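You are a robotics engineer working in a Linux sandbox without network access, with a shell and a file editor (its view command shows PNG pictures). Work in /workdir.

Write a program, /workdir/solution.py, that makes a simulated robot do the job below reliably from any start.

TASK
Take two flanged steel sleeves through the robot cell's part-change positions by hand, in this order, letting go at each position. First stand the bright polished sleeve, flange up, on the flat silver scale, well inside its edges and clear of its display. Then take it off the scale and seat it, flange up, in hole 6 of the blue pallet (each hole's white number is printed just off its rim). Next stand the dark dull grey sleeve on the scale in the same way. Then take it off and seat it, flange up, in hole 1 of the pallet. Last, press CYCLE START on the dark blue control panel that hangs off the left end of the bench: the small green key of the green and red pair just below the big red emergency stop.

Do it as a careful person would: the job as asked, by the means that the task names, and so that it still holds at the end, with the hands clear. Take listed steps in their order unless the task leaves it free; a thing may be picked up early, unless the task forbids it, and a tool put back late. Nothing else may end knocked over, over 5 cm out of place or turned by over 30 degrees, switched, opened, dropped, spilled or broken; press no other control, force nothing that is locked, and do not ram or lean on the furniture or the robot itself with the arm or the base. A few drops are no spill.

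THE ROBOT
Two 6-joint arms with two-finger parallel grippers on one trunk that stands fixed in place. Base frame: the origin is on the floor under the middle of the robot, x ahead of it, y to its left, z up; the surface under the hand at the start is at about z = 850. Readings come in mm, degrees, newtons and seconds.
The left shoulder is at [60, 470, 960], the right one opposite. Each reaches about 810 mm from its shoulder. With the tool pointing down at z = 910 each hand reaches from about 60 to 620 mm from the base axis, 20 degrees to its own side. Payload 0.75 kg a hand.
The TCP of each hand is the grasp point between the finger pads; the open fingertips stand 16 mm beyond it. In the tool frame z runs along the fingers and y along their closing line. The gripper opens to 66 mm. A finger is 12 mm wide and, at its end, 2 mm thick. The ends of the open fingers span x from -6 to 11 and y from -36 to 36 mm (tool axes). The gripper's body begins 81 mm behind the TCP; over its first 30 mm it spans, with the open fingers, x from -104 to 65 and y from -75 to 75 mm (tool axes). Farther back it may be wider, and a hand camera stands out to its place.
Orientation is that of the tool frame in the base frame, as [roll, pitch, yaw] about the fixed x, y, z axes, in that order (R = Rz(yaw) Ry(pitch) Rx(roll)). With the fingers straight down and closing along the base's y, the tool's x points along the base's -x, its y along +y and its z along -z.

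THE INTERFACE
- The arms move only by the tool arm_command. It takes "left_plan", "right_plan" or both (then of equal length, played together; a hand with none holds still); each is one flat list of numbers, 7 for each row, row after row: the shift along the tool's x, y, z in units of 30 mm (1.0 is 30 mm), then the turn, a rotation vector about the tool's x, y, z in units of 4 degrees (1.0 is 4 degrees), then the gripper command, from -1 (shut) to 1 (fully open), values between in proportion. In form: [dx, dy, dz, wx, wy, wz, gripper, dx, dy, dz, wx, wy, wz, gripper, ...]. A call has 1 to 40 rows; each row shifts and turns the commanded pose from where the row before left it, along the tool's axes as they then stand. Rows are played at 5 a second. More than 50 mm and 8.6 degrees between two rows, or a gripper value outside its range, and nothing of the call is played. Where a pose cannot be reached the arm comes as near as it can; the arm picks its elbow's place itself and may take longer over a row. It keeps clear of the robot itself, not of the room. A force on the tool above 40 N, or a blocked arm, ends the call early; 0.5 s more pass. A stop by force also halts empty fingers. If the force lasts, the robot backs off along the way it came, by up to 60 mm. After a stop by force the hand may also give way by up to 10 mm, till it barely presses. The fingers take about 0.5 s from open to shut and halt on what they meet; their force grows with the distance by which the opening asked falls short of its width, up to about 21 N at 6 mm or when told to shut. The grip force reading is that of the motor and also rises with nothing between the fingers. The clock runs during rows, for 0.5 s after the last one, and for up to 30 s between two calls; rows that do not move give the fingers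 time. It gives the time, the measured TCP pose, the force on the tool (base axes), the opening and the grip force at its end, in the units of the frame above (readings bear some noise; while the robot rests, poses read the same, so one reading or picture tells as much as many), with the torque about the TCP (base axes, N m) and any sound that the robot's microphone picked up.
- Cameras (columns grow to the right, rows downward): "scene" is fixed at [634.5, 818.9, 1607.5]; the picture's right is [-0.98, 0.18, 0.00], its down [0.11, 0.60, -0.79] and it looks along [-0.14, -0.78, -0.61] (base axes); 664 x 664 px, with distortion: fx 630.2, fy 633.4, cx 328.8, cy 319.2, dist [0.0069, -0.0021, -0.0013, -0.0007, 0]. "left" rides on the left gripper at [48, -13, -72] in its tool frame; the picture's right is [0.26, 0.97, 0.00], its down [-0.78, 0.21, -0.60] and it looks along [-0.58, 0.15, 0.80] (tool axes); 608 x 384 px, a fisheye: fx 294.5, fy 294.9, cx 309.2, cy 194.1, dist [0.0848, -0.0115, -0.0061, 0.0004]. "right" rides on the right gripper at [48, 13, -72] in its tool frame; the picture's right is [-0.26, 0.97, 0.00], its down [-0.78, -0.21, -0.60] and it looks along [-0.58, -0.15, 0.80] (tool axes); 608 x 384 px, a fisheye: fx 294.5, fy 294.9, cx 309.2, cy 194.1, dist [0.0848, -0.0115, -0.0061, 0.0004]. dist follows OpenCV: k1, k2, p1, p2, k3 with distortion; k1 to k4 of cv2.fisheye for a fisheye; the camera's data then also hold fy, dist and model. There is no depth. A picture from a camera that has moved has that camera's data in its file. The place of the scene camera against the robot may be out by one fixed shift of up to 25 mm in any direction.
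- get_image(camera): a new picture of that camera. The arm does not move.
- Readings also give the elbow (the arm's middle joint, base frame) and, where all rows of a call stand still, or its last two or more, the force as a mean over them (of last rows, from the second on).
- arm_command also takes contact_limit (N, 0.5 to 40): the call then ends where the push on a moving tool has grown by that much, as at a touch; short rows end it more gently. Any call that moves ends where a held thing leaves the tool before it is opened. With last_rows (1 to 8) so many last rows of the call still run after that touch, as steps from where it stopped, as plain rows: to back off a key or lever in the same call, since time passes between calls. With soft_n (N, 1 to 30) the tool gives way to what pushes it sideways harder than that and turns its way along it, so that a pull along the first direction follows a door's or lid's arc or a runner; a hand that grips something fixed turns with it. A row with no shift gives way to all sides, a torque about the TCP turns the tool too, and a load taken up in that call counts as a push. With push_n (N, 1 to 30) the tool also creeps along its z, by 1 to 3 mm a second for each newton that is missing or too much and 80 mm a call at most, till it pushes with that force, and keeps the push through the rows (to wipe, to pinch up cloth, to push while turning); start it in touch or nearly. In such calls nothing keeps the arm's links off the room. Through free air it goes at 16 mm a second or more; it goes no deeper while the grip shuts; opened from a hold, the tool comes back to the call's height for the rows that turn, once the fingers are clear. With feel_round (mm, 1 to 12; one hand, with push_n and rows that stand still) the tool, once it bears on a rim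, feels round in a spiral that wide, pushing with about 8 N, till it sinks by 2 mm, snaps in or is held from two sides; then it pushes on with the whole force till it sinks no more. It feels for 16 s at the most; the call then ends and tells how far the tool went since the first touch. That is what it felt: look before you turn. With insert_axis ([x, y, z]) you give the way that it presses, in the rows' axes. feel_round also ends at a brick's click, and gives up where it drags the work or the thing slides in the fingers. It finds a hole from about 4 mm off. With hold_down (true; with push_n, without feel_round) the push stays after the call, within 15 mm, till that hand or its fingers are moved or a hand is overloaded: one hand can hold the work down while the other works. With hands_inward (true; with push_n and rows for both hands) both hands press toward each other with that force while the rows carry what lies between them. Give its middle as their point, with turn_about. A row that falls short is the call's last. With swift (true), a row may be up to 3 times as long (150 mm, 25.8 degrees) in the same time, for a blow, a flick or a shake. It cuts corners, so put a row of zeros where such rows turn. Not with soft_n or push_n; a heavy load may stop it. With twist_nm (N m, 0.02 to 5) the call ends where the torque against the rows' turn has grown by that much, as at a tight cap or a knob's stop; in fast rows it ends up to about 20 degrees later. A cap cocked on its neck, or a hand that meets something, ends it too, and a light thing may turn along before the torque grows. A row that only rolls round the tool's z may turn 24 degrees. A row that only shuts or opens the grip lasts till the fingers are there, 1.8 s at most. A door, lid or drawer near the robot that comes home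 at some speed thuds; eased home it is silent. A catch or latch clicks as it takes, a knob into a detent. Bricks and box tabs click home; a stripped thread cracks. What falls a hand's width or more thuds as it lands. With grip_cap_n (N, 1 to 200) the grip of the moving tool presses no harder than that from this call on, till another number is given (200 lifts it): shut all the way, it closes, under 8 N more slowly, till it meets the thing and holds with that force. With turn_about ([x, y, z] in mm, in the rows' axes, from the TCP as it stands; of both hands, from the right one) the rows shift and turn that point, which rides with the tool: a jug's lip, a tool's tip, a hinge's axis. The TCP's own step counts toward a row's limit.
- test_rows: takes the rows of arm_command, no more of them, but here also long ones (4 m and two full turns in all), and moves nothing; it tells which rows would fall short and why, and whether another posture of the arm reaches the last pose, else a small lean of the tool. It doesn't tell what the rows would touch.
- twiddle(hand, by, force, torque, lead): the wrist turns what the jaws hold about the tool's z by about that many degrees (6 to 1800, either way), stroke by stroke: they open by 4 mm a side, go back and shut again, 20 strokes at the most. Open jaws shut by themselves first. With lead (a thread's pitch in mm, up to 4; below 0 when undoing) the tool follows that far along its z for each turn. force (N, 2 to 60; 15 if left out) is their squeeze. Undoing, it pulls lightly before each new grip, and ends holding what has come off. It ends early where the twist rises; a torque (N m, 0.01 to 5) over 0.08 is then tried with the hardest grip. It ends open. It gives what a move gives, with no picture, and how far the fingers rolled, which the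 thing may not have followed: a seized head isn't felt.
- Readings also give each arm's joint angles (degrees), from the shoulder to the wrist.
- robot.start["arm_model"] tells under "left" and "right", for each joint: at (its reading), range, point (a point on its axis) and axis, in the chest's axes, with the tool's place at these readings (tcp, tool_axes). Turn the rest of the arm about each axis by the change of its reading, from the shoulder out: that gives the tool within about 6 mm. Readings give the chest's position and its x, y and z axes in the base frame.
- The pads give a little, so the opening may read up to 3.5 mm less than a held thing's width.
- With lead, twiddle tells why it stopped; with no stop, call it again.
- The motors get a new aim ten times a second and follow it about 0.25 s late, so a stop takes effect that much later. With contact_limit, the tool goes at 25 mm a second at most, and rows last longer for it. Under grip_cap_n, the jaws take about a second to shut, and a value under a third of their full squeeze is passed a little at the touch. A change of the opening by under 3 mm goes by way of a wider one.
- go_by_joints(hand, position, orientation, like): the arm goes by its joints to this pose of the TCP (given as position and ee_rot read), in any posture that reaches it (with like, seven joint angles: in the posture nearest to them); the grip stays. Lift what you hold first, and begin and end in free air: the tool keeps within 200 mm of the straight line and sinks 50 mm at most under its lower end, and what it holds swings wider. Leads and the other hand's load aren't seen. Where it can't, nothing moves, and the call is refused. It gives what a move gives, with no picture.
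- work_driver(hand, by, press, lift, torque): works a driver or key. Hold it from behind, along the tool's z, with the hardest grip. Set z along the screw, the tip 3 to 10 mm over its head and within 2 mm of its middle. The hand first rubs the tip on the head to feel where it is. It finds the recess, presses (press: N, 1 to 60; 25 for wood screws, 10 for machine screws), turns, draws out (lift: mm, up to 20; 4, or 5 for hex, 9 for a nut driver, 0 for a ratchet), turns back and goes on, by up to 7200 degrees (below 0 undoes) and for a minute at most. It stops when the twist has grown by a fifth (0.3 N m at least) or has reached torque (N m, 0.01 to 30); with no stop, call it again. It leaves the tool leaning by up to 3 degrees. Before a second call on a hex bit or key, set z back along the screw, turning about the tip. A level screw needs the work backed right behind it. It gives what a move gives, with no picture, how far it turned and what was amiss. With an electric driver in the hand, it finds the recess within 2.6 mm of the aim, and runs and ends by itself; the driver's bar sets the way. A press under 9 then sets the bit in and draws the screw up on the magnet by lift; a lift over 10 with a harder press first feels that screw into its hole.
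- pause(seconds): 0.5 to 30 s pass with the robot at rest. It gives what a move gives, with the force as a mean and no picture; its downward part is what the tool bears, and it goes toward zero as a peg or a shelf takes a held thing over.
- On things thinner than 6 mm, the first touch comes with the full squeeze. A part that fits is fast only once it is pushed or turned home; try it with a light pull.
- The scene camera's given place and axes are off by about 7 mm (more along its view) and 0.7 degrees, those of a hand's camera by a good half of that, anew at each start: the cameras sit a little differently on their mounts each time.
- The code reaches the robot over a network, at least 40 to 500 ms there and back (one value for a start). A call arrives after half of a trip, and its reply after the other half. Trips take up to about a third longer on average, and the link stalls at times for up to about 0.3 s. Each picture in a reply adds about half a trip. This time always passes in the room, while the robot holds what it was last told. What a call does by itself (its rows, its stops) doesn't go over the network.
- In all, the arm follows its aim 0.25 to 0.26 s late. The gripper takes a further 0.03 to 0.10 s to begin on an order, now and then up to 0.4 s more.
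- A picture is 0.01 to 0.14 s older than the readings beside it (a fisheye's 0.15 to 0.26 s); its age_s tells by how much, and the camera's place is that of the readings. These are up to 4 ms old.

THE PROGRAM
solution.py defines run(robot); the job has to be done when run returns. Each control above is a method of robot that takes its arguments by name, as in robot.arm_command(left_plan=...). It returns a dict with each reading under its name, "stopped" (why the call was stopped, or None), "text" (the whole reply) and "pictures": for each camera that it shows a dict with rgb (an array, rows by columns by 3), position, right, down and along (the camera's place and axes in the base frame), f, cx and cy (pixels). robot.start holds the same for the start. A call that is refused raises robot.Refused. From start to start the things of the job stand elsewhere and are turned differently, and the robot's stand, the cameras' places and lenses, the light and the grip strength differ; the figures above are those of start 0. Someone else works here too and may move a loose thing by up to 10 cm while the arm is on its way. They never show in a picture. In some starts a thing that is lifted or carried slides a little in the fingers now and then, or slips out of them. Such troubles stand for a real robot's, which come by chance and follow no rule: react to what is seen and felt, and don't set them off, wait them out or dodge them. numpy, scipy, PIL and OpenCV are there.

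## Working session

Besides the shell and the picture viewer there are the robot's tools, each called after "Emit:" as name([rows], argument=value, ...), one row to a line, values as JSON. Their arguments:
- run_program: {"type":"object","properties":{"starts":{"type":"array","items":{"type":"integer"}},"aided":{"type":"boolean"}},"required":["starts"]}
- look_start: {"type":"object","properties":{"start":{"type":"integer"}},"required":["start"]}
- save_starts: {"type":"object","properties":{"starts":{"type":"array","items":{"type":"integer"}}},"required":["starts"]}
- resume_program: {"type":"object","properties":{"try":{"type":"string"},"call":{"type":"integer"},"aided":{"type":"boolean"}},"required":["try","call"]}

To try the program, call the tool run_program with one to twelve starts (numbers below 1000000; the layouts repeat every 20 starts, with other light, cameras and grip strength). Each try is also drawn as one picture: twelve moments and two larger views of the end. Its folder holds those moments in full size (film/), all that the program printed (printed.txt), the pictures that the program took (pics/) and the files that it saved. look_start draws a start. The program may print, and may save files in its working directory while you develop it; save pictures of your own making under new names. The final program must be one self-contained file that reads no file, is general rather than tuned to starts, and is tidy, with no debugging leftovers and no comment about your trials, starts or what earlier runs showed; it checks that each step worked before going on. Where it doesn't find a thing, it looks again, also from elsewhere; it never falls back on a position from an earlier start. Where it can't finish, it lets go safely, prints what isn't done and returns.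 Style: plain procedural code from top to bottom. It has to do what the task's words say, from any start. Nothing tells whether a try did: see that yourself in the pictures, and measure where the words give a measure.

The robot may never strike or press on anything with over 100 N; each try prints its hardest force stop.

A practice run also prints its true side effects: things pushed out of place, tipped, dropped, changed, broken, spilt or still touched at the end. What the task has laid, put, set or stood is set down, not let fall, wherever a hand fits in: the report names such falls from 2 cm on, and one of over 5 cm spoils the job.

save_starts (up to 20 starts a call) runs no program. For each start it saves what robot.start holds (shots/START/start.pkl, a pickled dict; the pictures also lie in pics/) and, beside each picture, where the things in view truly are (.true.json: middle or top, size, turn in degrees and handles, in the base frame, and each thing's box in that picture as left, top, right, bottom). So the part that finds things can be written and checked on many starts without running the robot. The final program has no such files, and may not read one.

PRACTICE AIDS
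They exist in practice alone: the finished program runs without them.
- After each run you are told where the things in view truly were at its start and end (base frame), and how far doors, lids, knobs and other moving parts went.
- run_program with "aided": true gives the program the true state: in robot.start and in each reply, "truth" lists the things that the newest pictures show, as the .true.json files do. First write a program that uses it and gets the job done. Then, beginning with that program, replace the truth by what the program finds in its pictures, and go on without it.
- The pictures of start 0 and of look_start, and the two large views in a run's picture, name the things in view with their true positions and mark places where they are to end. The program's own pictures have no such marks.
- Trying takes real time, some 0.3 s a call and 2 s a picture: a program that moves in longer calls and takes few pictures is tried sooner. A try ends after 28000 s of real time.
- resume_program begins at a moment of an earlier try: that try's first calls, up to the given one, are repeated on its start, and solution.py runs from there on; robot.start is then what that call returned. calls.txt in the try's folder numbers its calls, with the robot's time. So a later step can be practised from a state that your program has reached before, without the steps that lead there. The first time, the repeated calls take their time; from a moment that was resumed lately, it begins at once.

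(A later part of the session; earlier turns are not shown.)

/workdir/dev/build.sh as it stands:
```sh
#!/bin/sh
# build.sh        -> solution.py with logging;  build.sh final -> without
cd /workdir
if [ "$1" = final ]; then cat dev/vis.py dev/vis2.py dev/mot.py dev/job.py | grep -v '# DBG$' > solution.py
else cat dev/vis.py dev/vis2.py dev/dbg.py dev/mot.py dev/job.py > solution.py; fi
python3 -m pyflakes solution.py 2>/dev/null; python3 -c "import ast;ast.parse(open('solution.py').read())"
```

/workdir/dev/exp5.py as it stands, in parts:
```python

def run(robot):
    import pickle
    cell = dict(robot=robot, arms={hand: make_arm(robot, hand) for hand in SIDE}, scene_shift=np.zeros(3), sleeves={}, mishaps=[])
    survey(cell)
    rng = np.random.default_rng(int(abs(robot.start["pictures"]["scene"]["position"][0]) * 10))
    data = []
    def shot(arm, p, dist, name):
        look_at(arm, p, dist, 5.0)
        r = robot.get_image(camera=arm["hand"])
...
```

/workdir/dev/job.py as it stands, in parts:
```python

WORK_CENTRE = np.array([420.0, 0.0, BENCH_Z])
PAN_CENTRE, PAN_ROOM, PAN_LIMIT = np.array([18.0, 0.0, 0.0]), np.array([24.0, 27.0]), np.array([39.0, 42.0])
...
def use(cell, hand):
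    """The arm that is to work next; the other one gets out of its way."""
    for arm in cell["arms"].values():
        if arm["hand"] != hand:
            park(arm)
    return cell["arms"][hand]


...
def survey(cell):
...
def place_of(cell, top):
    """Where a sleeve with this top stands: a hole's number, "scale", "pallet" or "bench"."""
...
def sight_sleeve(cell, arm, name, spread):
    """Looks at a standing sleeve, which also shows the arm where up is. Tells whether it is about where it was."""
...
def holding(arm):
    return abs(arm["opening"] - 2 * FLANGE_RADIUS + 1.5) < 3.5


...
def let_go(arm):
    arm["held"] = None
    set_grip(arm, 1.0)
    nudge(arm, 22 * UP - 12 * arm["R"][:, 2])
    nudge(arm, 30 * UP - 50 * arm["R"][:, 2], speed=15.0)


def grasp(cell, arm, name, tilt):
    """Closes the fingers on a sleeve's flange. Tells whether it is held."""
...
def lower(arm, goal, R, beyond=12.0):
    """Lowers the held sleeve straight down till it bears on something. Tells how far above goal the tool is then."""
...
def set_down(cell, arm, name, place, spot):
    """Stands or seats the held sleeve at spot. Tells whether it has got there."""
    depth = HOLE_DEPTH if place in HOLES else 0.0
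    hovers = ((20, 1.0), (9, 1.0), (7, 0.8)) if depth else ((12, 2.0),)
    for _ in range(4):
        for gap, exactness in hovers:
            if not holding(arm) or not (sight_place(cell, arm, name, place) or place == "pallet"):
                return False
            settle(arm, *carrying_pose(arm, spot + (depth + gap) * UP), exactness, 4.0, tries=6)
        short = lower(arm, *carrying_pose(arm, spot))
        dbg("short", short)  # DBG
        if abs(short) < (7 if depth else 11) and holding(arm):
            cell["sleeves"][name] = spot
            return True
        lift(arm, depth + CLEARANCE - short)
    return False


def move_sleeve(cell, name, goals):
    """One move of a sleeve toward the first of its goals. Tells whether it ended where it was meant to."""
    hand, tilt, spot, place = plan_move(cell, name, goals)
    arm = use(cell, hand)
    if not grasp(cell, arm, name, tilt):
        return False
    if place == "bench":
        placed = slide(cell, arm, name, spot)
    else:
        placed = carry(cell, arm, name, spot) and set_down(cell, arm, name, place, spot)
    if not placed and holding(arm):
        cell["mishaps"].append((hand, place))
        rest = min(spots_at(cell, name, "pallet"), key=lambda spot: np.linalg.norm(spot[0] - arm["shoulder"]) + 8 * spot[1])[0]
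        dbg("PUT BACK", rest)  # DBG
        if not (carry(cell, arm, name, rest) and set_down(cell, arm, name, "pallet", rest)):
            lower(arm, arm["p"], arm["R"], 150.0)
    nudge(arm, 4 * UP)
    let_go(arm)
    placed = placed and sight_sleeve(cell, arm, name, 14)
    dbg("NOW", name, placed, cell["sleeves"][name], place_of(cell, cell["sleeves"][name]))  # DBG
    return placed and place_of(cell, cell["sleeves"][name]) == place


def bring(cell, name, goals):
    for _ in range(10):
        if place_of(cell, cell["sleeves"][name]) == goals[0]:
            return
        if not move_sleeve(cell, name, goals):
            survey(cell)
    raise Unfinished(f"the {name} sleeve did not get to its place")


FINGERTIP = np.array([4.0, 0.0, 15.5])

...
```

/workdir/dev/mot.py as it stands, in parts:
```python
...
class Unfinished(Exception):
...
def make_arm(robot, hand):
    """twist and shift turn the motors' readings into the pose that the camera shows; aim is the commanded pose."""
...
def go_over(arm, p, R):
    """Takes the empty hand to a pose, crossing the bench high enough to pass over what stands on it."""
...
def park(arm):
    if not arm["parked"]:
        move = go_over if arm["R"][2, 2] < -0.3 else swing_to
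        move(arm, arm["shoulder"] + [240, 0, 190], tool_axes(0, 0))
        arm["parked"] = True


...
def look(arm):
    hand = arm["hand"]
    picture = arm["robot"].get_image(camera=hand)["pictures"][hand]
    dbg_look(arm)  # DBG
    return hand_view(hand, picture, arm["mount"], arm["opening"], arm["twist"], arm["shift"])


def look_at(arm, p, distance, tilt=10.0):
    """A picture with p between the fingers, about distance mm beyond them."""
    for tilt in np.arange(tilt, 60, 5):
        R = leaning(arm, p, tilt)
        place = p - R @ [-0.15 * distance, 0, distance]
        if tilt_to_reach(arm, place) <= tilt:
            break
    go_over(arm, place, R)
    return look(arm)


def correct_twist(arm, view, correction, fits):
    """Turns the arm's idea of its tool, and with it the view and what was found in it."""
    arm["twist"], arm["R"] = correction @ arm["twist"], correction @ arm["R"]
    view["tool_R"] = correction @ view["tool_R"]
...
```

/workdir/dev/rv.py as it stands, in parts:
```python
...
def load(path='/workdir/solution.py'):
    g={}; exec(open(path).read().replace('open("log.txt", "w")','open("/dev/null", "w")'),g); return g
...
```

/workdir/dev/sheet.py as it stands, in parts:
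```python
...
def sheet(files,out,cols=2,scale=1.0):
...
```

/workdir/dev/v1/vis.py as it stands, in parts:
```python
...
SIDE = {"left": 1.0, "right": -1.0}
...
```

```bash
cd /workdir
python3 - <<'E'
m=open('dev/mot.py').read()
m=m.replace('''def look_at(arm, p, distance, tilt=10.0):
    """A picture with p between the fingers, about distance mm beyond them."""''','''def hover(arm, p, distance, tilt=10.0):
    """Takes the hand to where its camera sees p between the fingers, about distance mm beyond them."""''')
m=m.replace('''    go_over(arm, place, R)
    return look(arm)
''','''    go_over(arm, place, R)


def look_at(arm, p, distance, tilt=10.0):
    hover(arm, p, distance, tilt)
    return look(arm)
''')
open('dev/mot.py','w').write(m)
j=open('dev/job.py').read()
j=j.replace('''        if abs(short) < (7 if depth else 11) and holding(arm):
            cell["sleeves"][name] = spot
''','''        if abs(short) < (7 if depth else 11) and holding(arm):
            cell["sleeves"][name], cell["set_at"][name] = spot, place
''')
j=j.replace('''    if not grasp(cell, arm, name, tilt):
        return False
''','''    if not grasp(cell, arm, name, tilt):
        return False
    cell["set_at"][name] = None
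''')
j=j.replace('''        if place_of(cell, cell["sleeves"][name]) == goals[0]:
            return
''','''        if place_of(cell, cell["sleeves"][name]) == cell["set_at"].get(name) == goals[0]:
            return
''')
j=j.replace('''FINGERTIP = np''','''def check_seats(cell):
    """Looks whether both sleeves still sit in their holes, and seats again one that does not."""
    for _ in range(3):
        arm, seated = use(cell, "left"), []
        for name, hole in SEATS.items():
            hover(arm, cell["sleeves"][name], 80, 15.0)
            seated.append(sight_sleeve(cell, arm, name, 22) and place_of(cell, cell["sleeves"][name]) == hole)
        if all(seated):
            return
        survey(cell)
        for name, hole in SEATS.items():
            bring(cell, name, (hole,))
    raise Unfinished("the sleeves were not both seen in their holes")


FINGERTIP = np''')
j=j.replace('WORK_CENTRE = np','SEATS = {"polished": 6, "dull": 1}\nWORK_CENTRE = np')
a=j.index('def run(')
j=j[:a]+'''def clear_hands(cell):
    """Sets down whatever is still held and takes both hands away from the work."""
    for arm in cell["arms"].values():
        try:
            if arm["held"] is not None and holding(arm):
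                lower(arm, arm["p"], arm["R"], 150.0)
            if arm["held"] is not None:
                let_go(arm)
            park(arm)
        except cell["robot"].Refused as reason:
            print(f"The {arm['hand']} hand could not be taken away: {reason}")


def run(robot):
    cell = dict(robot=robot, arms={hand: make_arm(robot, hand) for hand in SIDE}, scene_shift=np.zeros(3),
                sleeves={}, set_at={}, mishaps=[])
    to_do = [step for name, hole in SEATS.items()
             for step in (f"stand the {name} sleeve on the scale", f"seat the {name} sleeve in hole {hole}")]
    to_do += ["check both seats", "press CYCLE START"]
    try:
        survey(cell)
        for name, hole in SEATS.items():
            for goals in (("scale", hole), (hole,)):
                bring(cell, name, goals)
                to_do.pop(0)
        for step in (check_seats, press_cycle_start):
            step(cell)
            to_do.pop(0)
    except (Unfinished, robot.Refused) as reason:
        print(f"Stopped, because {reason}. Not done: {'; '.join(to_do)}.")
    clear_hands(cell)
'''
open('dev/job.py','w').write(j)
E
dev/build.sh; python3 - <<'E'
import sys,pickle; sys.path.insert(0,'/workdir/dev')
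from sheet import sheet
import numpy as np,cv2
ims=[]
for s in (24,29,33,36):
    for i,d in enumerate(pickle.load(open(f'/workdir/runs/016_start{s}/drops.pkl','rb'))):
        t=[x for x in d['truth'] if x['name'].startswith(d['name'])]
        if t and t[0]['tilt']>5 and t[0]['centre'][2]>860:
            im=np.ascontiguousarray(np.asarray(d['pic']['rgb'])[:,:,::-1]); cv2.putText(im,f"{s}:{i} {d['hand']}",(3,24),0,0.9,(0,255,255),2); ims.append(im)
print(len(ims)); sheet(ims,'/workdir/dev/z.png',4,0.55)
E
```

```text
18
```

View /workdir/dev/z.png

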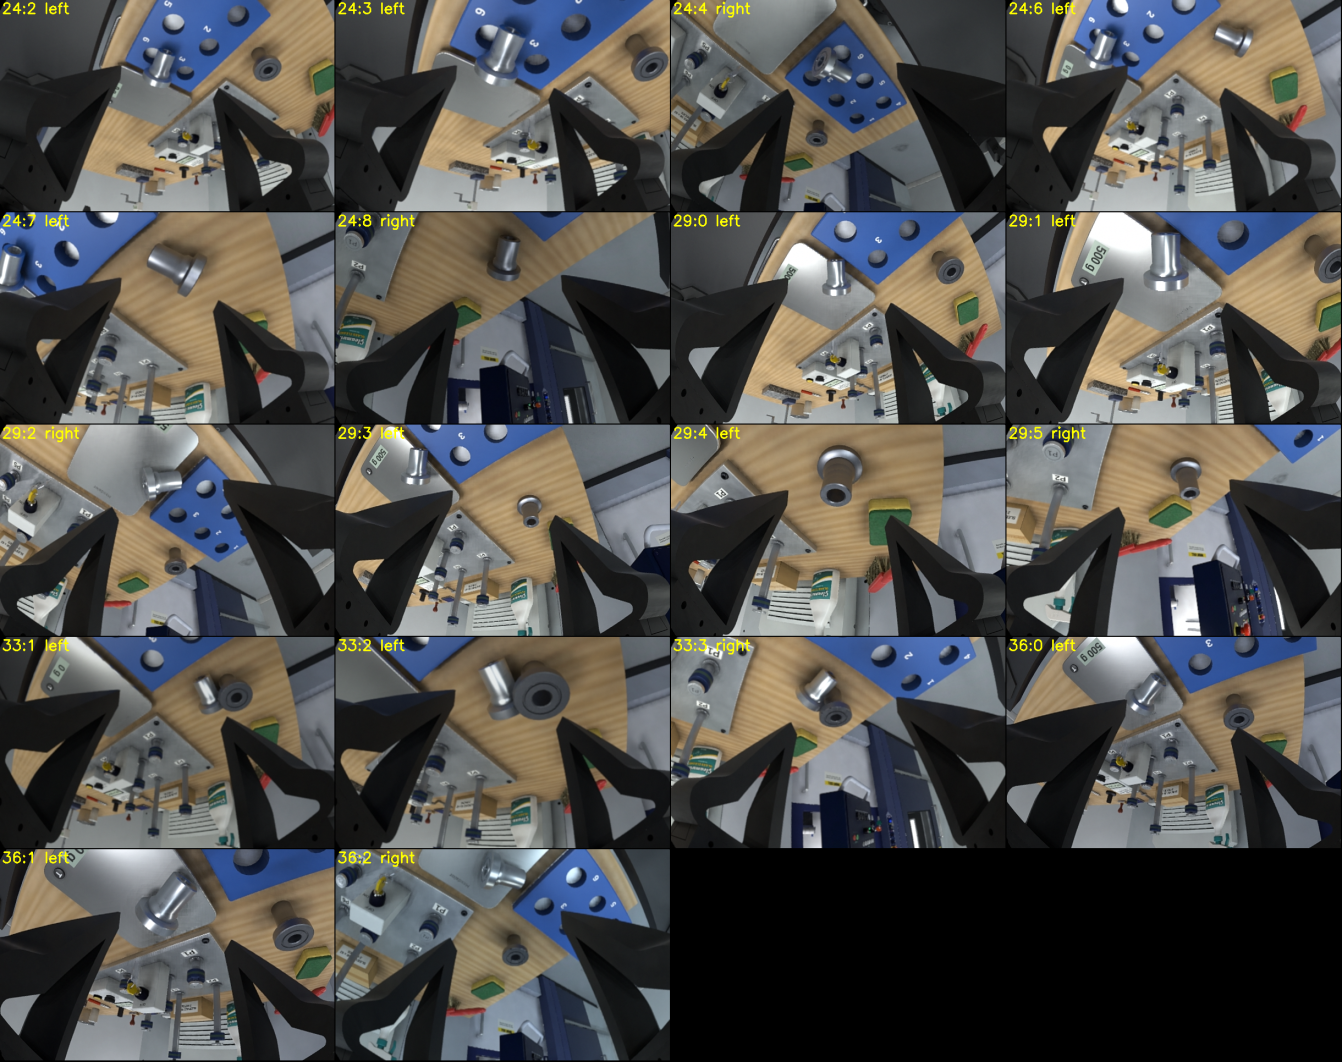

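```bash
cd /workdir && ls dev && wc -l dev/{vis,vis2,dbg,mot,job}.py solution.py && cat dev/build.sh && cat dev/vis.py
```

```text
build.sh
dbg.py
exp1.py
exp2.py
exp3.py
exp4.py
exp5.py
fing.pkl
fing.py
fing2.py
fk.py
fr.py
fr2.py
fr3.py
geo.py
job.py
job_old.py
jq.py
kin.pkl
kin.py
last_solution.py
ld.py
lg.sh
ln.sh
lw.py
m0.png
m1.png
m2.png
m2s.png
m3.png
m3s.png
m4.png
m4s.png
mont.py
mot.py
mot_old.py
rv.py
sheet.py
sm.py
t1.py
t10.py
t11.py
t12.py
t13.py
t14.py
t15.py
t16.py
t17.py
t18.py
t19.py
t2.py
t3.py
t4.py
t5.py
t6.py
t7.py
t8.py
t9.py
tr.py
v1
vis.py
vis2.py
z.png
   366 dev/vis.py
   123 dev/vis2.py
    24 dev/dbg.py
   229 dev/mot.py
   589 dev/job.py
  1331 solution.py
  2662 total
#!/bin/sh
# build.sh        -> solution.py with logging;  build.sh final -> without
cd /workdir
if [ "$1" = final ]; then cat dev/vis.py dev/vis2.py dev/mot.py dev/job.py | grep -v '# DBG$' > solution.py
else cat dev/vis.py dev/vis2.py dev/dbg.py dev/mot.py dev/job.py > solution.py; fi
python3 -m pyflakes solution.py 2>/dev/null; python3 -c "import ast;ast.parse(open('solution.py').read())"
import cv2
import numpy as np
from scipy.ndimage import map_coordinates
from scipy.spatial.transform import Rotation

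UP = np.array([0.0, 0.0, 1.0])
BENCH_Z = 850.0
SIDE = {"left": 1.0, "right": -1.0}

PALLET_HALF = np.array([83.5, 119.0])
PALLET_TOP = 30.0
HOLE_RADIUS = 19.2
HOLES = {n + 1: np.array([40.0 - 80.0 * (n // 3), 78.0 - 78.0 * (n % 3), 0.0]) for n in range(6)}


def unit(v):
    return v / np.linalg.norm(v, axis=-1, keepdims=True)


def turn(degrees):
    return Rotation.from_rotvec(np.asarray(degrees, float), degrees=True).as_matrix()


def turn_of(R):
    return Rotation.from_matrix(R).as_rotvec(degrees=True)


def ring(radius, count, z=0.0):
    """Points and counter-clockwise tangents of a level circle."""
    a = np.linspace(0, 2 * np.pi, count, endpoint=False)
    return (np.c_[radius * np.cos(a), radius * np.sin(a), np.full(count, z)],
            np.c_[-np.sin(a), np.cos(a), np.zeros(count)])


def segment(a, b, count, first=0.04, last=0.96):
    a, b = np.array(a, float), np.array(b, float)
    return a + np.linspace(first, last, count)[:, None] * (b - a), np.tile(unit(b - a), (count, 1))


def joined(parts):
    return tuple(np.concatenate(column) for column in zip(*parts))


def make_view(picture):
    axes = np.stack([picture["right"], picture["down"], picture["along"]], 1)
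    view = dict(picture, R=Rotation.from_matrix(axes).as_matrix(), p=np.array(picture["position"], float))
    view["rgb"] = cv2.GaussianBlur(np.asarray(picture["rgb"], np.float32), (0, 0), 0.6)
    view["free"] = cv2.erode(np.ones(view["rgb"].shape[:2], np.float32), np.ones((7, 7)), borderValue=0)
    return view


def project(view, points):
    x, y, z = np.moveaxis((points - view["p"]) @ view["R"], -1, 0)
    k = view.get("dist", np.zeros(5))
    if view.get("model") == "fisheye":
        r = np.hypot(x, y) + 1e-9
        t = np.minimum(np.arctan2(r, z), 1.6)
        s = t * np.polyval([k[3], k[2], k[1], k[0], 1], t * t) / r
        u, v = x * s, y * s
    else:
        a, b = np.clip([x, y] / np.maximum(z, 1e-3), -2, 2)
        r2 = a * a + b * b
        s = np.polyval([k[4], k[1], k[0], 1], r2)
        u = a * s + 2 * k[2] * a * b + k[3] * (r2 + 2 * a * a)
        v = b * s + 2 * k[3] * a * b + k[2] * (r2 + 2 * b * b)
    return np.stack([view["f"] * u + view["cx"], view.get("fy", view["f"]) * v + view["cy"]], -1)


def sample(image, pixels):
    at = [pixels[..., 1], pixels[..., 0]]
    if image.ndim == 2:
        return map_coordinates(image, at, order=1, mode="nearest")
    return np.stack([map_coordinates(image[..., c], at, order=1, mode="nearest") for c in range(3)], -1)


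def outline(view, model, p, R):
    """Pixels of a model's edge points and the edges' normals in the picture."""
    points = model[0] @ R.T + p
    pixels = project(view, points)
    along = unit(project(view, points + 0.1 * model[1] @ R.T) - pixels + 1e-12)
    return pixels, np.c_[-along[:, 1], along[:, 0]]


def find_edges(image, pixels, normals, signs, reach):
    """Offset and strength of the best step along each normal: rising (1), falling (-1) or either (0)."""
    steps = np.arange(-reach - 1, reach + 1.01, 0.5)
    profile = sample(image, pixels[:, None] + steps[:, None] * normals[:, None])
    change = profile[:, 4:] - profile[:, :-4]
    steps = steps[2:-2]
    if image.ndim == 2:
        change = change[..., None]
    strength = np.where(signs[:, None] == 0, np.sqrt((change ** 2).mean(2)), signs[:, None] * change.mean(2))
    best = (strength * (1 - 0.5 * (steps / reach) ** 2)).argmax(1).clip(1, len(steps) - 2)
    before, peak, after = (strength[np.arange(len(best)), best + d] for d in (-1, 0, 1))
    fine = np.clip(0.5 * (before - after) / np.minimum(before - 2 * peak + after, -1e-6), -1, 1)
    return steps[best] + 0.5 * fine, peak


def fit_edges(view, image, model, p, R, slack, reaches, contrast):
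    """Moves a model (points, tangents, signs) from the pose p, R till its edges lie on the picture's.

    slack gives how far the pose may be off (3 shifts, 3 turns). Returns the pose, the share of the
    visible points that lie on an edge, and the number of visible points."""
    def posed(x):
        return p + x[:3], turn(x[3:]) @ R

    def pixels_at(x):
        shift, axes = posed(x)
        return project(view, model[0] @ axes.T + shift)

    x, slack = np.zeros(6), np.asarray(slack, float)
    for reach in reaches:
        pixels, normals = outline(view, model, *posed(x))
        offsets, strength = find_edges(image, pixels, normals, model[2], reach)
        visible = sample(view["free"], pixels) > 0.5
        usable = visible & (strength > contrast)
        targets = pixels + offsets[:, None] * normals
        scale = max(0.3 * reach, 0.5)
        for _ in range(3):
            now = pixels_at(x)
            error = ((now - targets) * normals).sum(1)
            J = np.stack([((pixels_at(x + 0.01 * d) - now) * normals).sum(1) / 0.01 for d in np.eye(6)], 1)
            weight = usable / (1 + (error / scale) ** 2) / (2 * scale) ** 2
            x = x - np.linalg.solve(J.T * weight @ J + np.diag(slack ** -2), J.T * weight @ error + x / slack ** 2)
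    on_edge = usable & (np.abs(error) < 0.9)
    return dict(p=posed(x)[0], R=posed(x)[1], share=on_edge.sum() / max(visible.sum(), 1), seen=visible.sum())


def top_view(view, image, centre, half, step):
    """The picture as it lies on the level plane through centre: x runs down the rows, y along them."""
    span = np.arange(-half, half + 0.01, step)
    grid = np.stack(np.broadcast_arrays(span[:, None], span[None], 0.0), -1) + centre
    u, v = np.moveaxis(project(view, grid).astype(np.float32), -1, 0)
    return cv2.remap(image, u, v, cv2.INTER_LINEAR), cv2.remap(view["free"], u, v, cv2.INTER_NEAREST), grid


def camera_mount(hand):
    """Nominal place and axes of a hand's camera in its tool frame."""
    s = SIDE[hand]
    along, right = unit(np.array([-0.5768, 0.1528 * s, 0.8025])), np.array([0.256 * s, 0.9667, 0.0])
    down = unit(np.cross(along, right))
    return np.array([48.1, -12.6 * s, -71.6]), np.stack([np.cross(down, along), down, along], 1)


def finger_corners(side, opening):
    """A finger's outline in the tool frame: back, the two corners of the tip, inner edge."""
    corners = np.array([[16.3, 48.0, -20.0], [9.1, 32.5, 15.75], [-0.76, 32.3, 15.35], [-20.3, 37.5, -40.0]])
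    return (corners - [0, 33 - opening / 2, 0]) * [1, side, 1]


def calibrate_camera(hand, picture):
    """Where the camera truly sits on the hand, from the outline of the open fingers."""
    view = make_view(picture)
    view["p"], view["R"] = camera_mount(hand)
    parts = []
    for side in (1, -1):
        c = finger_corners(side, 66)
        for part in (segment(c[0], c[1], 14), segment(c[1], c[2], 6, 0.2, 0.8), segment(c[2], c[3], 16)):
            parts.append(part + (np.full(len(part[0]), side),))
    model = joined(parts)
    light = np.minimum(view["rgb"].max(2), 130)
    pixels, normals = outline(view, model, np.zeros(3), np.eye(3))
    shifts = np.mgrid[-10:11:2, -10:11:2, -12:13:3].reshape(3, -1).T
    pixels = project(view, model[0] + shifts[:, None])
    outward = 4 * normals * model[2][:, None]
    score = np.clip(sample(light, pixels + outward) - sample(light, pixels - outward), -30, 30).sum(1)
    fit = fit_edges(view, light, model, shifts[score.argmax()], np.eye(3), [6, 6, 6, 0.4, 0.4, 0.4], (8, 5, 3, 2, 2), 8)
    return fit["R"].T @ (view["p"] - fit["p"]), fit["R"].T @ view["R"], fit["share"]


def hide(view, points, margin=9):
    hull = cv2.convexHull(project(view, points).clip(-3000, 3000).astype(np.int32))
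    cv2.fillConvexPoly(view["free"], hull, 0)
    cv2.polylines(view["free"], [hull], True, 0, margin)


def hand_view(hand, picture, mount, opening, twist=np.eye(3), shift=0.0):
    view = make_view(picture)
    p, R = camera_mount(hand)
    view["tool_R"] = view["R"] @ R.T
    view["tool_p"] = view["p"] - view["tool_R"] @ p + shift
    view["tool_R"] = twist @ view["tool_R"]
    view["p"], view["R"] = view["tool_p"] + view["tool_R"] @ mount[0], view["tool_R"] @ mount[1]
    for side in (1, -1):
        c = finger_corners(side, opening)
        root = np.array([c[0], c[3], c[3] + [-10, 0, -35], c[0] + [0, 30 * side, -55], c[0] + [3, 30 * side, -8]])
        for part in (c, root):
            hide(view, part @ view["tool_R"].T + view["tool_p"])
    return view


def blueness(view):
    return view["rgb"][..., 2] - view["rgb"][..., 0]


def fit_pallet(view, p, R, slack=(15, 15, 15, 4, 4, 4), reaches=(10, 7, 4, 3, 2, 2)):
    parts = [(ring(HOLE_RADIUS, 36)[0] + hole, ring(HOLE_RADIUS, 36)[1], np.ones(36)) for hole in HOLES.values()]
    corners = np.c_[PALLET_HALF * [[1, -1], [1, 1], [-1, 1], [-1, -1]], np.zeros(4)]
    for a, b in zip(corners, np.roll(corners, -1, 0)):
        if np.cross(b - a, UP) @ ((view["p"] - p) @ R - a) < 0:
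            parts.append(segment(a, b, 30) + (-np.ones(30),))
    points, tangents, signs = joined(parts)
    return fit_edges(view, blueness(view), (points, tangents, signs), p, R, slack, reaches, 10)


FLANGE_RADIUS, FLANGE_THICKNESS = 29.0, 12.0
BODY_RADIUS, SLEEVE_HEIGHT = 17.5, 62.0
# Circular edges of a flange: radius, depth, step in brightness going outward, and the part of the
# circle that shows it (-1 is the far side, 1 the side that faces the camera).
FLANGE_EDGES = ((28.0, 0.0, 0, -1.0, -0.5), (28.0, 0.0, 0, 0.5, 1.0), (29.0, 1.0, 0, 0.5, 1.0),
                (29.0, 12.1, 0, 0.6, 1.0), (19.9, 0.0, 1, -1.0, -0.3), (19.9, 0.0, 1, 0.6, 1.0),
                (17.05, 0.0, -1, 0.4, 1.0), (17.05, 0.0, -1, -1.0, -0.6), (10.9, 0.0, 1, 0.3, 1.0),
                (10.9, 0.0, 0, -1.0, -0.3))


def flange_model(view, p, R):
    """The edges of a sleeve's flange that show from this view."""
    toward = (view["p"] - p) @ R
    level = np.hypot(*toward[:2])
    parts = []
    for radius, depth, sign, first, last in FLANGE_EDGES:
        if depth == 0 or level > 1.5 * FLANGE_RADIUS:
            points, tangents = ring(radius, int(3.2 * radius), -depth)
            facing = points[:, :2] @ toward[:2] / (radius * level)
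            keep = (facing >= first) & (facing <= last)
            parts.append((points[keep], tangents[keep], np.full(keep.sum(), sign)))
    if level > 0.5 * toward[2] > FLANGE_RADIUS / 4 and level > 1.5 * FLANGE_RADIUS:
        for side in (1, -1):
            angle = np.arctan2(toward[1], toward[0]) + side * np.arccos(FLANGE_RADIUS / level)
            rim = FLANGE_RADIUS * np.array([np.cos(angle), np.sin(angle), 0])
            parts.append(segment(rim - 2 * UP, rim - 9 * UP, 6) + (np.zeros(6),))
    return joined(parts)


def edge_maps(view, blur):
    """How strongly the picture rises along each of 16 directions, spread by blur pixels."""
    grey = np.log(view["rgb"].mean(2) + 20)
    gx, gy = (cv2.Sobel(grey, cv2.CV_32F, *order, scale=0.125) for order in ((1, 0), (0, 1)))
    norm = (gx * gx + gy * gy + 0.02 ** 2) ** 1.5
    kernel = cv2.getStructuringElement(cv2.MORPH_ELLIPSE, (2 * blur + 1,) * 2)
    rises = [np.maximum(gx * np.cos(a) + gy * np.sin(a), 0) ** 3 / norm for a in np.arange(16) * np.pi / 8]
    return np.stack([cv2.blur(cv2.dilate(rise.astype(np.float32), kernel), (3, 3)) for rise in rises])


def fit_flange(view, p, R, spread=5.0, lean=3.0):
    """Pose of a sleeve's top face that lies within about spread mm and lean degrees of the given one."""
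    pixels_per_mm = view["f"] / np.linalg.norm(p - view["p"])
    model = flange_model(view, p, R)
    pixels, normals = outline(view, model, p, R)
    sight = unit(p - view["p"])
    across = unit(np.cross(view["R"][:, 1], sight))
    step = max(2.5 / pixels_per_mm, spread / 7)
    span = np.arange(-np.ceil(spread / step), np.ceil(spread / step) + 1) * step
    grid = np.stack(np.meshgrid(span, span, np.linspace(-spread, spread, 5)), -1).reshape(-1, 3)
    shifts = grid @ np.stack([across, np.cross(sight, across), sight])
    height, width = view["free"].shape
    column, row = np.moveaxis(project(view, model[0] @ R.T + p + shifts[:, None]).round().astype(int), -1, 0)
    row, column = row.clip(0, height - 1), column.clip(0, width - 1)
    maps = edge_maps(view, 1)
    direction = np.round(np.arctan2(normals[:, 1], normals[:, 0]) * 8 / np.pi).astype(int)
    rising, falling = maps[direction % 16, row, column], maps[(direction + 8) % 16, row, column]
    score = np.where(model[2] == 0, np.maximum(rising, falling), np.where(model[2] > 0, rising, falling))
    score = (score * view["free"][row, column]).sum(1)
    fits = []
    slack = (8, 8, 8, lean, lean, 0.01)
    for _ in range(4):
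        shift = shifts[score.argmax()]
        score[np.linalg.norm((shifts - shift) / step, axis=1) < 1.8] = -1
        fits.append(fit_edges(view, view["rgb"], model, p + shift, R, slack, (4, 3, 2, 2), 3))
    best = max(fits, key=lambda f: f["share"])
    model = flange_model(view, best["p"], best["R"])
    fits = [fit_edges(view, view["rgb"], model, best["p"], turn(nod * lean * across) @ best["R"], slack, (3, 2, 2), 3)
            for nod in (0, -0.8, 0.8)]
    return max(fits, key=lambda f: f["share"])


def peaks(score, count, apart):
    found = []
    score = score.copy()
    for _ in range(count):
        row, column = np.unravel_index(score.argmax(), score.shape)
        found.append((score[row, column], row, column))
        cv2.circle(score, (int(column), int(row)), apart, -1e9, -1)
    return found


def flange_candidates(view, centre, half, count):
    """Places on the level through centre that look like rings of a flange's size."""
    image, free, grid = top_view(view, view["rgb"], centre, half + 32, 1.0)
    image = np.log(cv2.GaussianBlur(image, (0, 0), 0.8) + 15)
    gx, gy = (cv2.Sobel(image, cv2.CV_32F, *order, scale=0.125) for order in ((0, 1), (1, 0)))
    norm = ((gx * gx + gy * gy).mean(2) + 0.015 ** 2) / np.maximum(free, 1e-6)
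    even, odd = (gx * gx - gy * gy).mean(2) / norm, (2 * gx * gy).mean(2) / norm
    x, y = np.mgrid[-32:33, -32:33]
    radius, angle = np.hypot(x, y), np.arctan2(y, x)
    score = 0
    for r, width in ((28.3, 1.2), (18.3, 1.8), (10.3, 1.2)):
        band = np.exp(-0.5 * ((radius - r) / width) ** 2)
        band /= 3 * band.sum()
        score = score + cv2.filter2D(even, -1, band * np.cos(2 * angle)) + cv2.filter2D(odd, -1, band * np.sin(2 * angle))
    return [(value, grid[row + 32, column + 32]) for value, row, column in peaks(score[32:-32, 32:-32], count, 25)]


def find_flanges(view, centre, half, heights, count):
    """The upright sleeves whose top lies within half of centre, at about one of the heights above it."""
    candidates = [c for z in heights for c in flange_candidates(view, centre + z * UP, half, count)]
    found = []
    for rings, p in sorted(candidates, key=lambda c: -c[0]):
        if rings > 0.42 and all(np.linalg.norm(p - other["p"]) > 45 for other in found):
            fit = dict(fit_flange(view, p, np.eye(3), 8), rings=rings)
            if fit["seen"] > 100 and fit["share"] + rings > 1.15:
                found.append(fit)
    return found


def flange_brightness(view, fit):
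    points = np.vstack([ring(r, 24)[0] for r in (13.5, 22.5, 25.5)]) @ fit["R"].T + fit["p"]
    pixels = project(view, points)
    return float(np.median(sample(view["rgb"], pixels).mean(1)[sample(view["free"], pixels) > 0.5]))


def best_placing(evidence, draw_template, half, step, angles):
    """Cell and turn at which a template, drawn over points x, y, matches the evidence best."""
    span = np.arange(-half, half + 0.01, step)
    x, y = np.meshgrid(span, span, indexing="ij")
    best = (-np.inf,)
    for angle in angles:
        c, s = np.cos(np.radians(angle)), np.sin(np.radians(angle))
        template = draw_template(c * x + s * y, c * y - s * x).astype(np.float32)
        score = cv2.filter2D(evidence, -1, template / np.abs(template).sum(), borderType=cv2.BORDER_CONSTANT)
        best = max(best, peaks(score, 1, 1)[0] + (angle,))
    return best


def pallet_template(x, y):
    outside = np.maximum(np.abs(x) - PALLET_HALF[0], np.abs(y) - PALLET_HALF[1])
    in_hole = np.min([np.hypot(x - h[0], y - h[1]) for h in HOLES.values()], 0) < HOLE_RADIUS
    return np.where(in_hole, -2.0, np.where(outside < 0, 1.0, np.where(outside < 25, -1.0, 0.0)))


def find_pallet(view, centre, half):
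    """Pose of the middle of the pallet's top, turned so that the holes bear the numbers in HOLES."""
    rgb = view["rgb"]
    blue = np.clip(((rgb[..., 2] - rgb[..., 0]) / (rgb[..., 2] + rgb[..., 0] + 60) - 0.2) * 10, -1, 1)
    image, free, grid = top_view(view, blue, centre, half + 130, 4.0)
    _, row, column, angle = best_placing(image * free, pallet_template, 180, 4.0, range(-90, 90, 6))
    start = grid[row, column]
    fits = [fit_pallet(view, start + [dx, dy, 0], turn(angle * UP)) for dx, dy in ((0, 0), (9, 0), (-9, 0), (0, 9), (0, -9))]
    fit = max(fits, key=lambda f: f["share"])
    fit = fit_pallet(view, fit["p"], fit["R"], reaches=(4, 3, 2, 2))
    if numeral_whiteness(view, fit["p"], fit["R"] @ turn(180 * UP)) > numeral_whiteness(view, fit["p"], fit["R"]):
        fit["R"] = fit["R"] @ turn(180 * UP)
    return fit


NUMERAL_OFFSET = np.array([-28.0, 26.0, 0.0])


def numeral_whiteness(view, p, R):
    patch = np.mgrid[-7:8, -5:6, 0:1].reshape(3, -1).T
    shares = []
    for hole in HOLES.values():
        pixels = project(view, (hole + NUMERAL_OFFSET + patch) @ R.T + p)
        if sample(view["free"], pixels).min() > 0.5:
            shares.append(sample(view["rgb"][..., 0], pixels).std())
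    return np.median(shares) if shares else 0.0
```

```bash
cd /workdir && cat dev/vis2.py dev/dbg.py
```

```text
SCALE_HALF = np.array([108.0, 83.2])
SCALE_TOP, SCALE_CORNER = 18.0, 16.0
DISPLAY_CENTRE, DISPLAY_HALF = np.array([-88.0, 0.0, 0.0]), np.array([12.0, 30.0])


def warmth(view):
    rgb = view["rgb"]
    return (rgb[..., 0] - rgb[..., 2]) / (rgb[..., 0] + rgb[..., 2] + 60)


def scale_template(x, y):
    outside = np.hypot(np.maximum(np.abs(x) - SCALE_HALF[0] + 20, 0), np.maximum(np.abs(y) - SCALE_HALF[1] + 20, 0)) - 20
    return np.where(outside < -30, 0.5, np.where(outside < 0, 1.0, np.where(outside < 24, -1.0, 0.0)))


def scale_model():
    corners = np.c_[SCALE_HALF * [[1, -1], [1, 1], [-1, 1], [-1, -1]], np.zeros(4)]
    parts = []
    for a, b in zip(corners, np.roll(corners, -1, 0)):
        along = SCALE_CORNER * unit(b - a)
        parts.append(segment(a + along, b - along, 45, 0, 1))
        points, tangents = ring(SCALE_CORNER, 28)
        keep = (points[:, :2] * a[:2] > 1).all(1)
        parts.append((points[keep] + a - SCALE_CORNER * np.sign(a), tangents[keep]))
    points, tangents = joined(parts)
    return points, tangents, np.zeros(len(points))


def fit_scale(view, p, R, spread=0.0):
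    pixels_per_mm = view["f"] / max(np.linalg.norm(p - view["p"]), 150)
    reaches = [max(2.0, mm * pixels_per_mm) for mm in (7, 5, 3, 2, 1)]
    shifts = np.unique(np.mgrid[-1:2, -1:2, 0:1].reshape(3, -1).T * spread, axis=0)
    fits = [fit_edges(view, view["rgb"], scale_model(), p + shift, R, (15, 15, 3, 1.5, 1.5, 4), reaches, 6) for shift in shifts]
    return max(fits, key=lambda f: f["share"] * f["seen"])


def display_greenness(view, p, R):
    patch = np.mgrid[-9:10:2, -26:27:2, 0:1].reshape(3, -1).T + DISPLAY_CENTRE
    greenness = []
    for points in (patch, patch + [30, 0, 0]):
        pixels = project(view, points @ R.T + p)
        if sample(view["free"], pixels).mean() < 0.7:
            return 0.0
        r, g, b = sample(view["rgb"], pixels).T
        greenness.append(np.median((2 * g - r - b) / (2 * g + r + b + 40)))
    return greenness[0] - greenness[1]


def find_scale(view, centre, half):
    """Pose of the middle of the scale's top, with x pointing away from its display."""
    image, free, grid = top_view(view, warmth(view), centre, half + 135, 3.0)
    wood = np.percentile(image[free > 0.5], 85) if free.any() else 0.0
    grey = np.clip(np.minimum(wood - 0.09 - image, image + 0.17) * 25, -1, 1).astype(np.float32)
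    match, row, column, angle = best_placing(grey * free, scale_template, 171, 3.0, range(-90, 90, 4))
    fit = fit_scale(view, grid[row, column], turn(angle * UP))
    fit["match"] = match
    fit["display"] = display_greenness(view, fit["p"], fit["R"]) - display_greenness(view, fit["p"], fit["R"] @ turn(180 * UP))
    if fit["display"] < 0:
        fit["display"], fit["R"] = -fit["display"], fit["R"] @ turn(180 * UP)
    return fit


# The panel's frame lies on the face of the start key: x into the panel, y to the left, z up.
KEY_RADIUS, STOP_KEY = 9.0, np.array([0.0, -28.0, 0.0])
COLLAR_RADIUS, COLLAR = 31.5, np.array([2.0, -19.0, 74.0])


def upright_ring(centre, radius, count):
    points, tangents = ring(radius, count)
    return points[:, [2, 0, 1]] + centre, tangents[:, [2, 0, 1]], np.zeros(count)


def fit_key(view, p, R, close=False):
    parts = [upright_ring(np.zeros(3), KEY_RADIUS, 40), upright_ring(STOP_KEY, KEY_RADIUS, 40)]
    if not close:
        parts.append(upright_ring(COLLAR, COLLAR_RADIUS, 60))
    slack = (10, 8, 8, 4, 3, 2) if close else (15, 10, 10, 4, 4, 15)
    return fit_edges(view, view["rgb"], joined(parts), p, R, slack, (5, 4, 3, 2, 2), 12)


def colour_spots(mask):
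    count, _, stats, centres = cv2.connectedComponentsWithStats(mask.astype(np.uint8))
    return [(centres[i], np.sqrt(stats[i, 4] / np.pi)) for i in range(1, count) if stats[i, 4] > 25]


def sight_line(view, pixel):
    """Direction in which a hand camera sees a pixel."""
    offset = (pixel - [view["cx"], view["cy"]]) / [view["f"], view["fy"]]
    angle = radius = np.linalg.norm(offset) + 1e-9
    for _ in range(8):
        angle = radius / np.polyval([*view["dist"][::-1], 1], angle * angle)
    return view["R"] @ np.append(np.sin(angle) * offset / radius, np.cos(angle))


def key_pairs(view):
    """Poses of all green keys that have a red key of the same size close to their right."""
    r, g, b = np.moveaxis(view["rgb"], -1, 0)
    pairs = []
    for green, green_size in colour_spots((g > 1.25 * r + 6) & (g > 1.1 * b + 6)):
        for red, red_size in colour_spots((r > 1.4 * g + 8) & (r > 1.4 * b + 8)):
            if 0.6 < green_size / red_size < 1.5 and 2.0 < np.linalg.norm(green - red) / red_size < 4.2:
                a, c = sight_line(view, green), sight_line(view, red)
                right = unit(np.cross(a, UP))
                if unit(c - a) @ right > 0.85:
                    distance = np.linalg.norm(STOP_KEY) / np.linalg.norm(c - a)
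                    pairs.append((view["p"] + distance * a, turn(np.degrees(np.arctan2(a[1], a[0])) * UP)))
    return pairs


def find_key(view):
    """Pose of the green key of the pair that lies below the emergency stop's yellow collar, or None."""
    r, g, b = np.moveaxis(view["rgb"], -1, 0)
    yellow = (np.minimum(r, g) > 1.35 * b + 12) & (r < 1.4 * g) & (g < 1.3 * r)
    fits = []
    for p, R in key_pairs(view):
        for nearer, heading in ((1.0, 0), (0.97, 15), (0.97, -15), (0.87, 30), (0.87, -30)):
            fit = fit_key(view, view["p"] + nearer * (p - view["p"]), turn(heading * UP) @ R)
            pixels = project(view, upright_ring(COLLAR, COLLAR_RADIUS - 4, 60)[0] @ fit["R"].T + fit["p"])
            if sample(yellow.astype(np.float32), pixels).mean() > 0.3:
                fits.append(fit)
    return max(fits, key=lambda f: f["share"], default=None)


np.set_printoptions(suppress=True, precision=1, linewidth=200)  # DBG
LOG = []  # DBG
def dbg(*a):  # DBG
    LOG.append(" ".join("%.2f" % x if isinstance(x, (float, np.floating)) else str(x) for x in a))  # DBG
    open("log.txt", "w").write("\n".join(LOG) + "\n")  # DBG
LOOKS = []  # DBG
def dbg_look(arm):  # DBG
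    import pickle  # DBG
    LOOKS.append({k: arm[k] for k in ("hand", "mount", "opening", "twist", "shift", "held")})  # DBG
    pickle.dump(LOOKS, open("looks.pkl", "wb"))  # DBG
    dbg("  [look %d %s]" % (len(LOOKS) - 1, arm["hand"]))  # DBG
def fs(f):  # DBG
    return "None" if f is None else "%s %s sh %.2f n %d" % (f["p"], turn_of(f["R"]), f["share"], f["seen"]) + "".join(" %s %.3f" % (k, f[k]) for k in ("rings", "match", "display", "shine") if k in f)  # DBG
CALLS = []  # DBG
def dbg_call(arm, reply, p, R):  # DBG
    import pickle  # DBG
    arm["text"] = reply["text"]  # DBG
    h = arm["hand"]  # DBG
    CALLS.append(dict(hand=h, q=reply[h + "_joint angles"], F=arm["force"], held=arm["held"] is not None, p=arm["p"] - arm["shift"], aim=p - arm["shift"], aim_R=R, t=reply["time"], stopped=reply["stopped"], line=len(LOG)))  # DBG
    pickle.dump(CALLS, open("calls.pkl", "wb"))  # DBG
    for l in reply["text"].splitlines():  # DBG
        if any(w in l.lower() for w in ("sound", "heard", "click", "thud")): dbg("SOUND", l[:200])  # DBG
```

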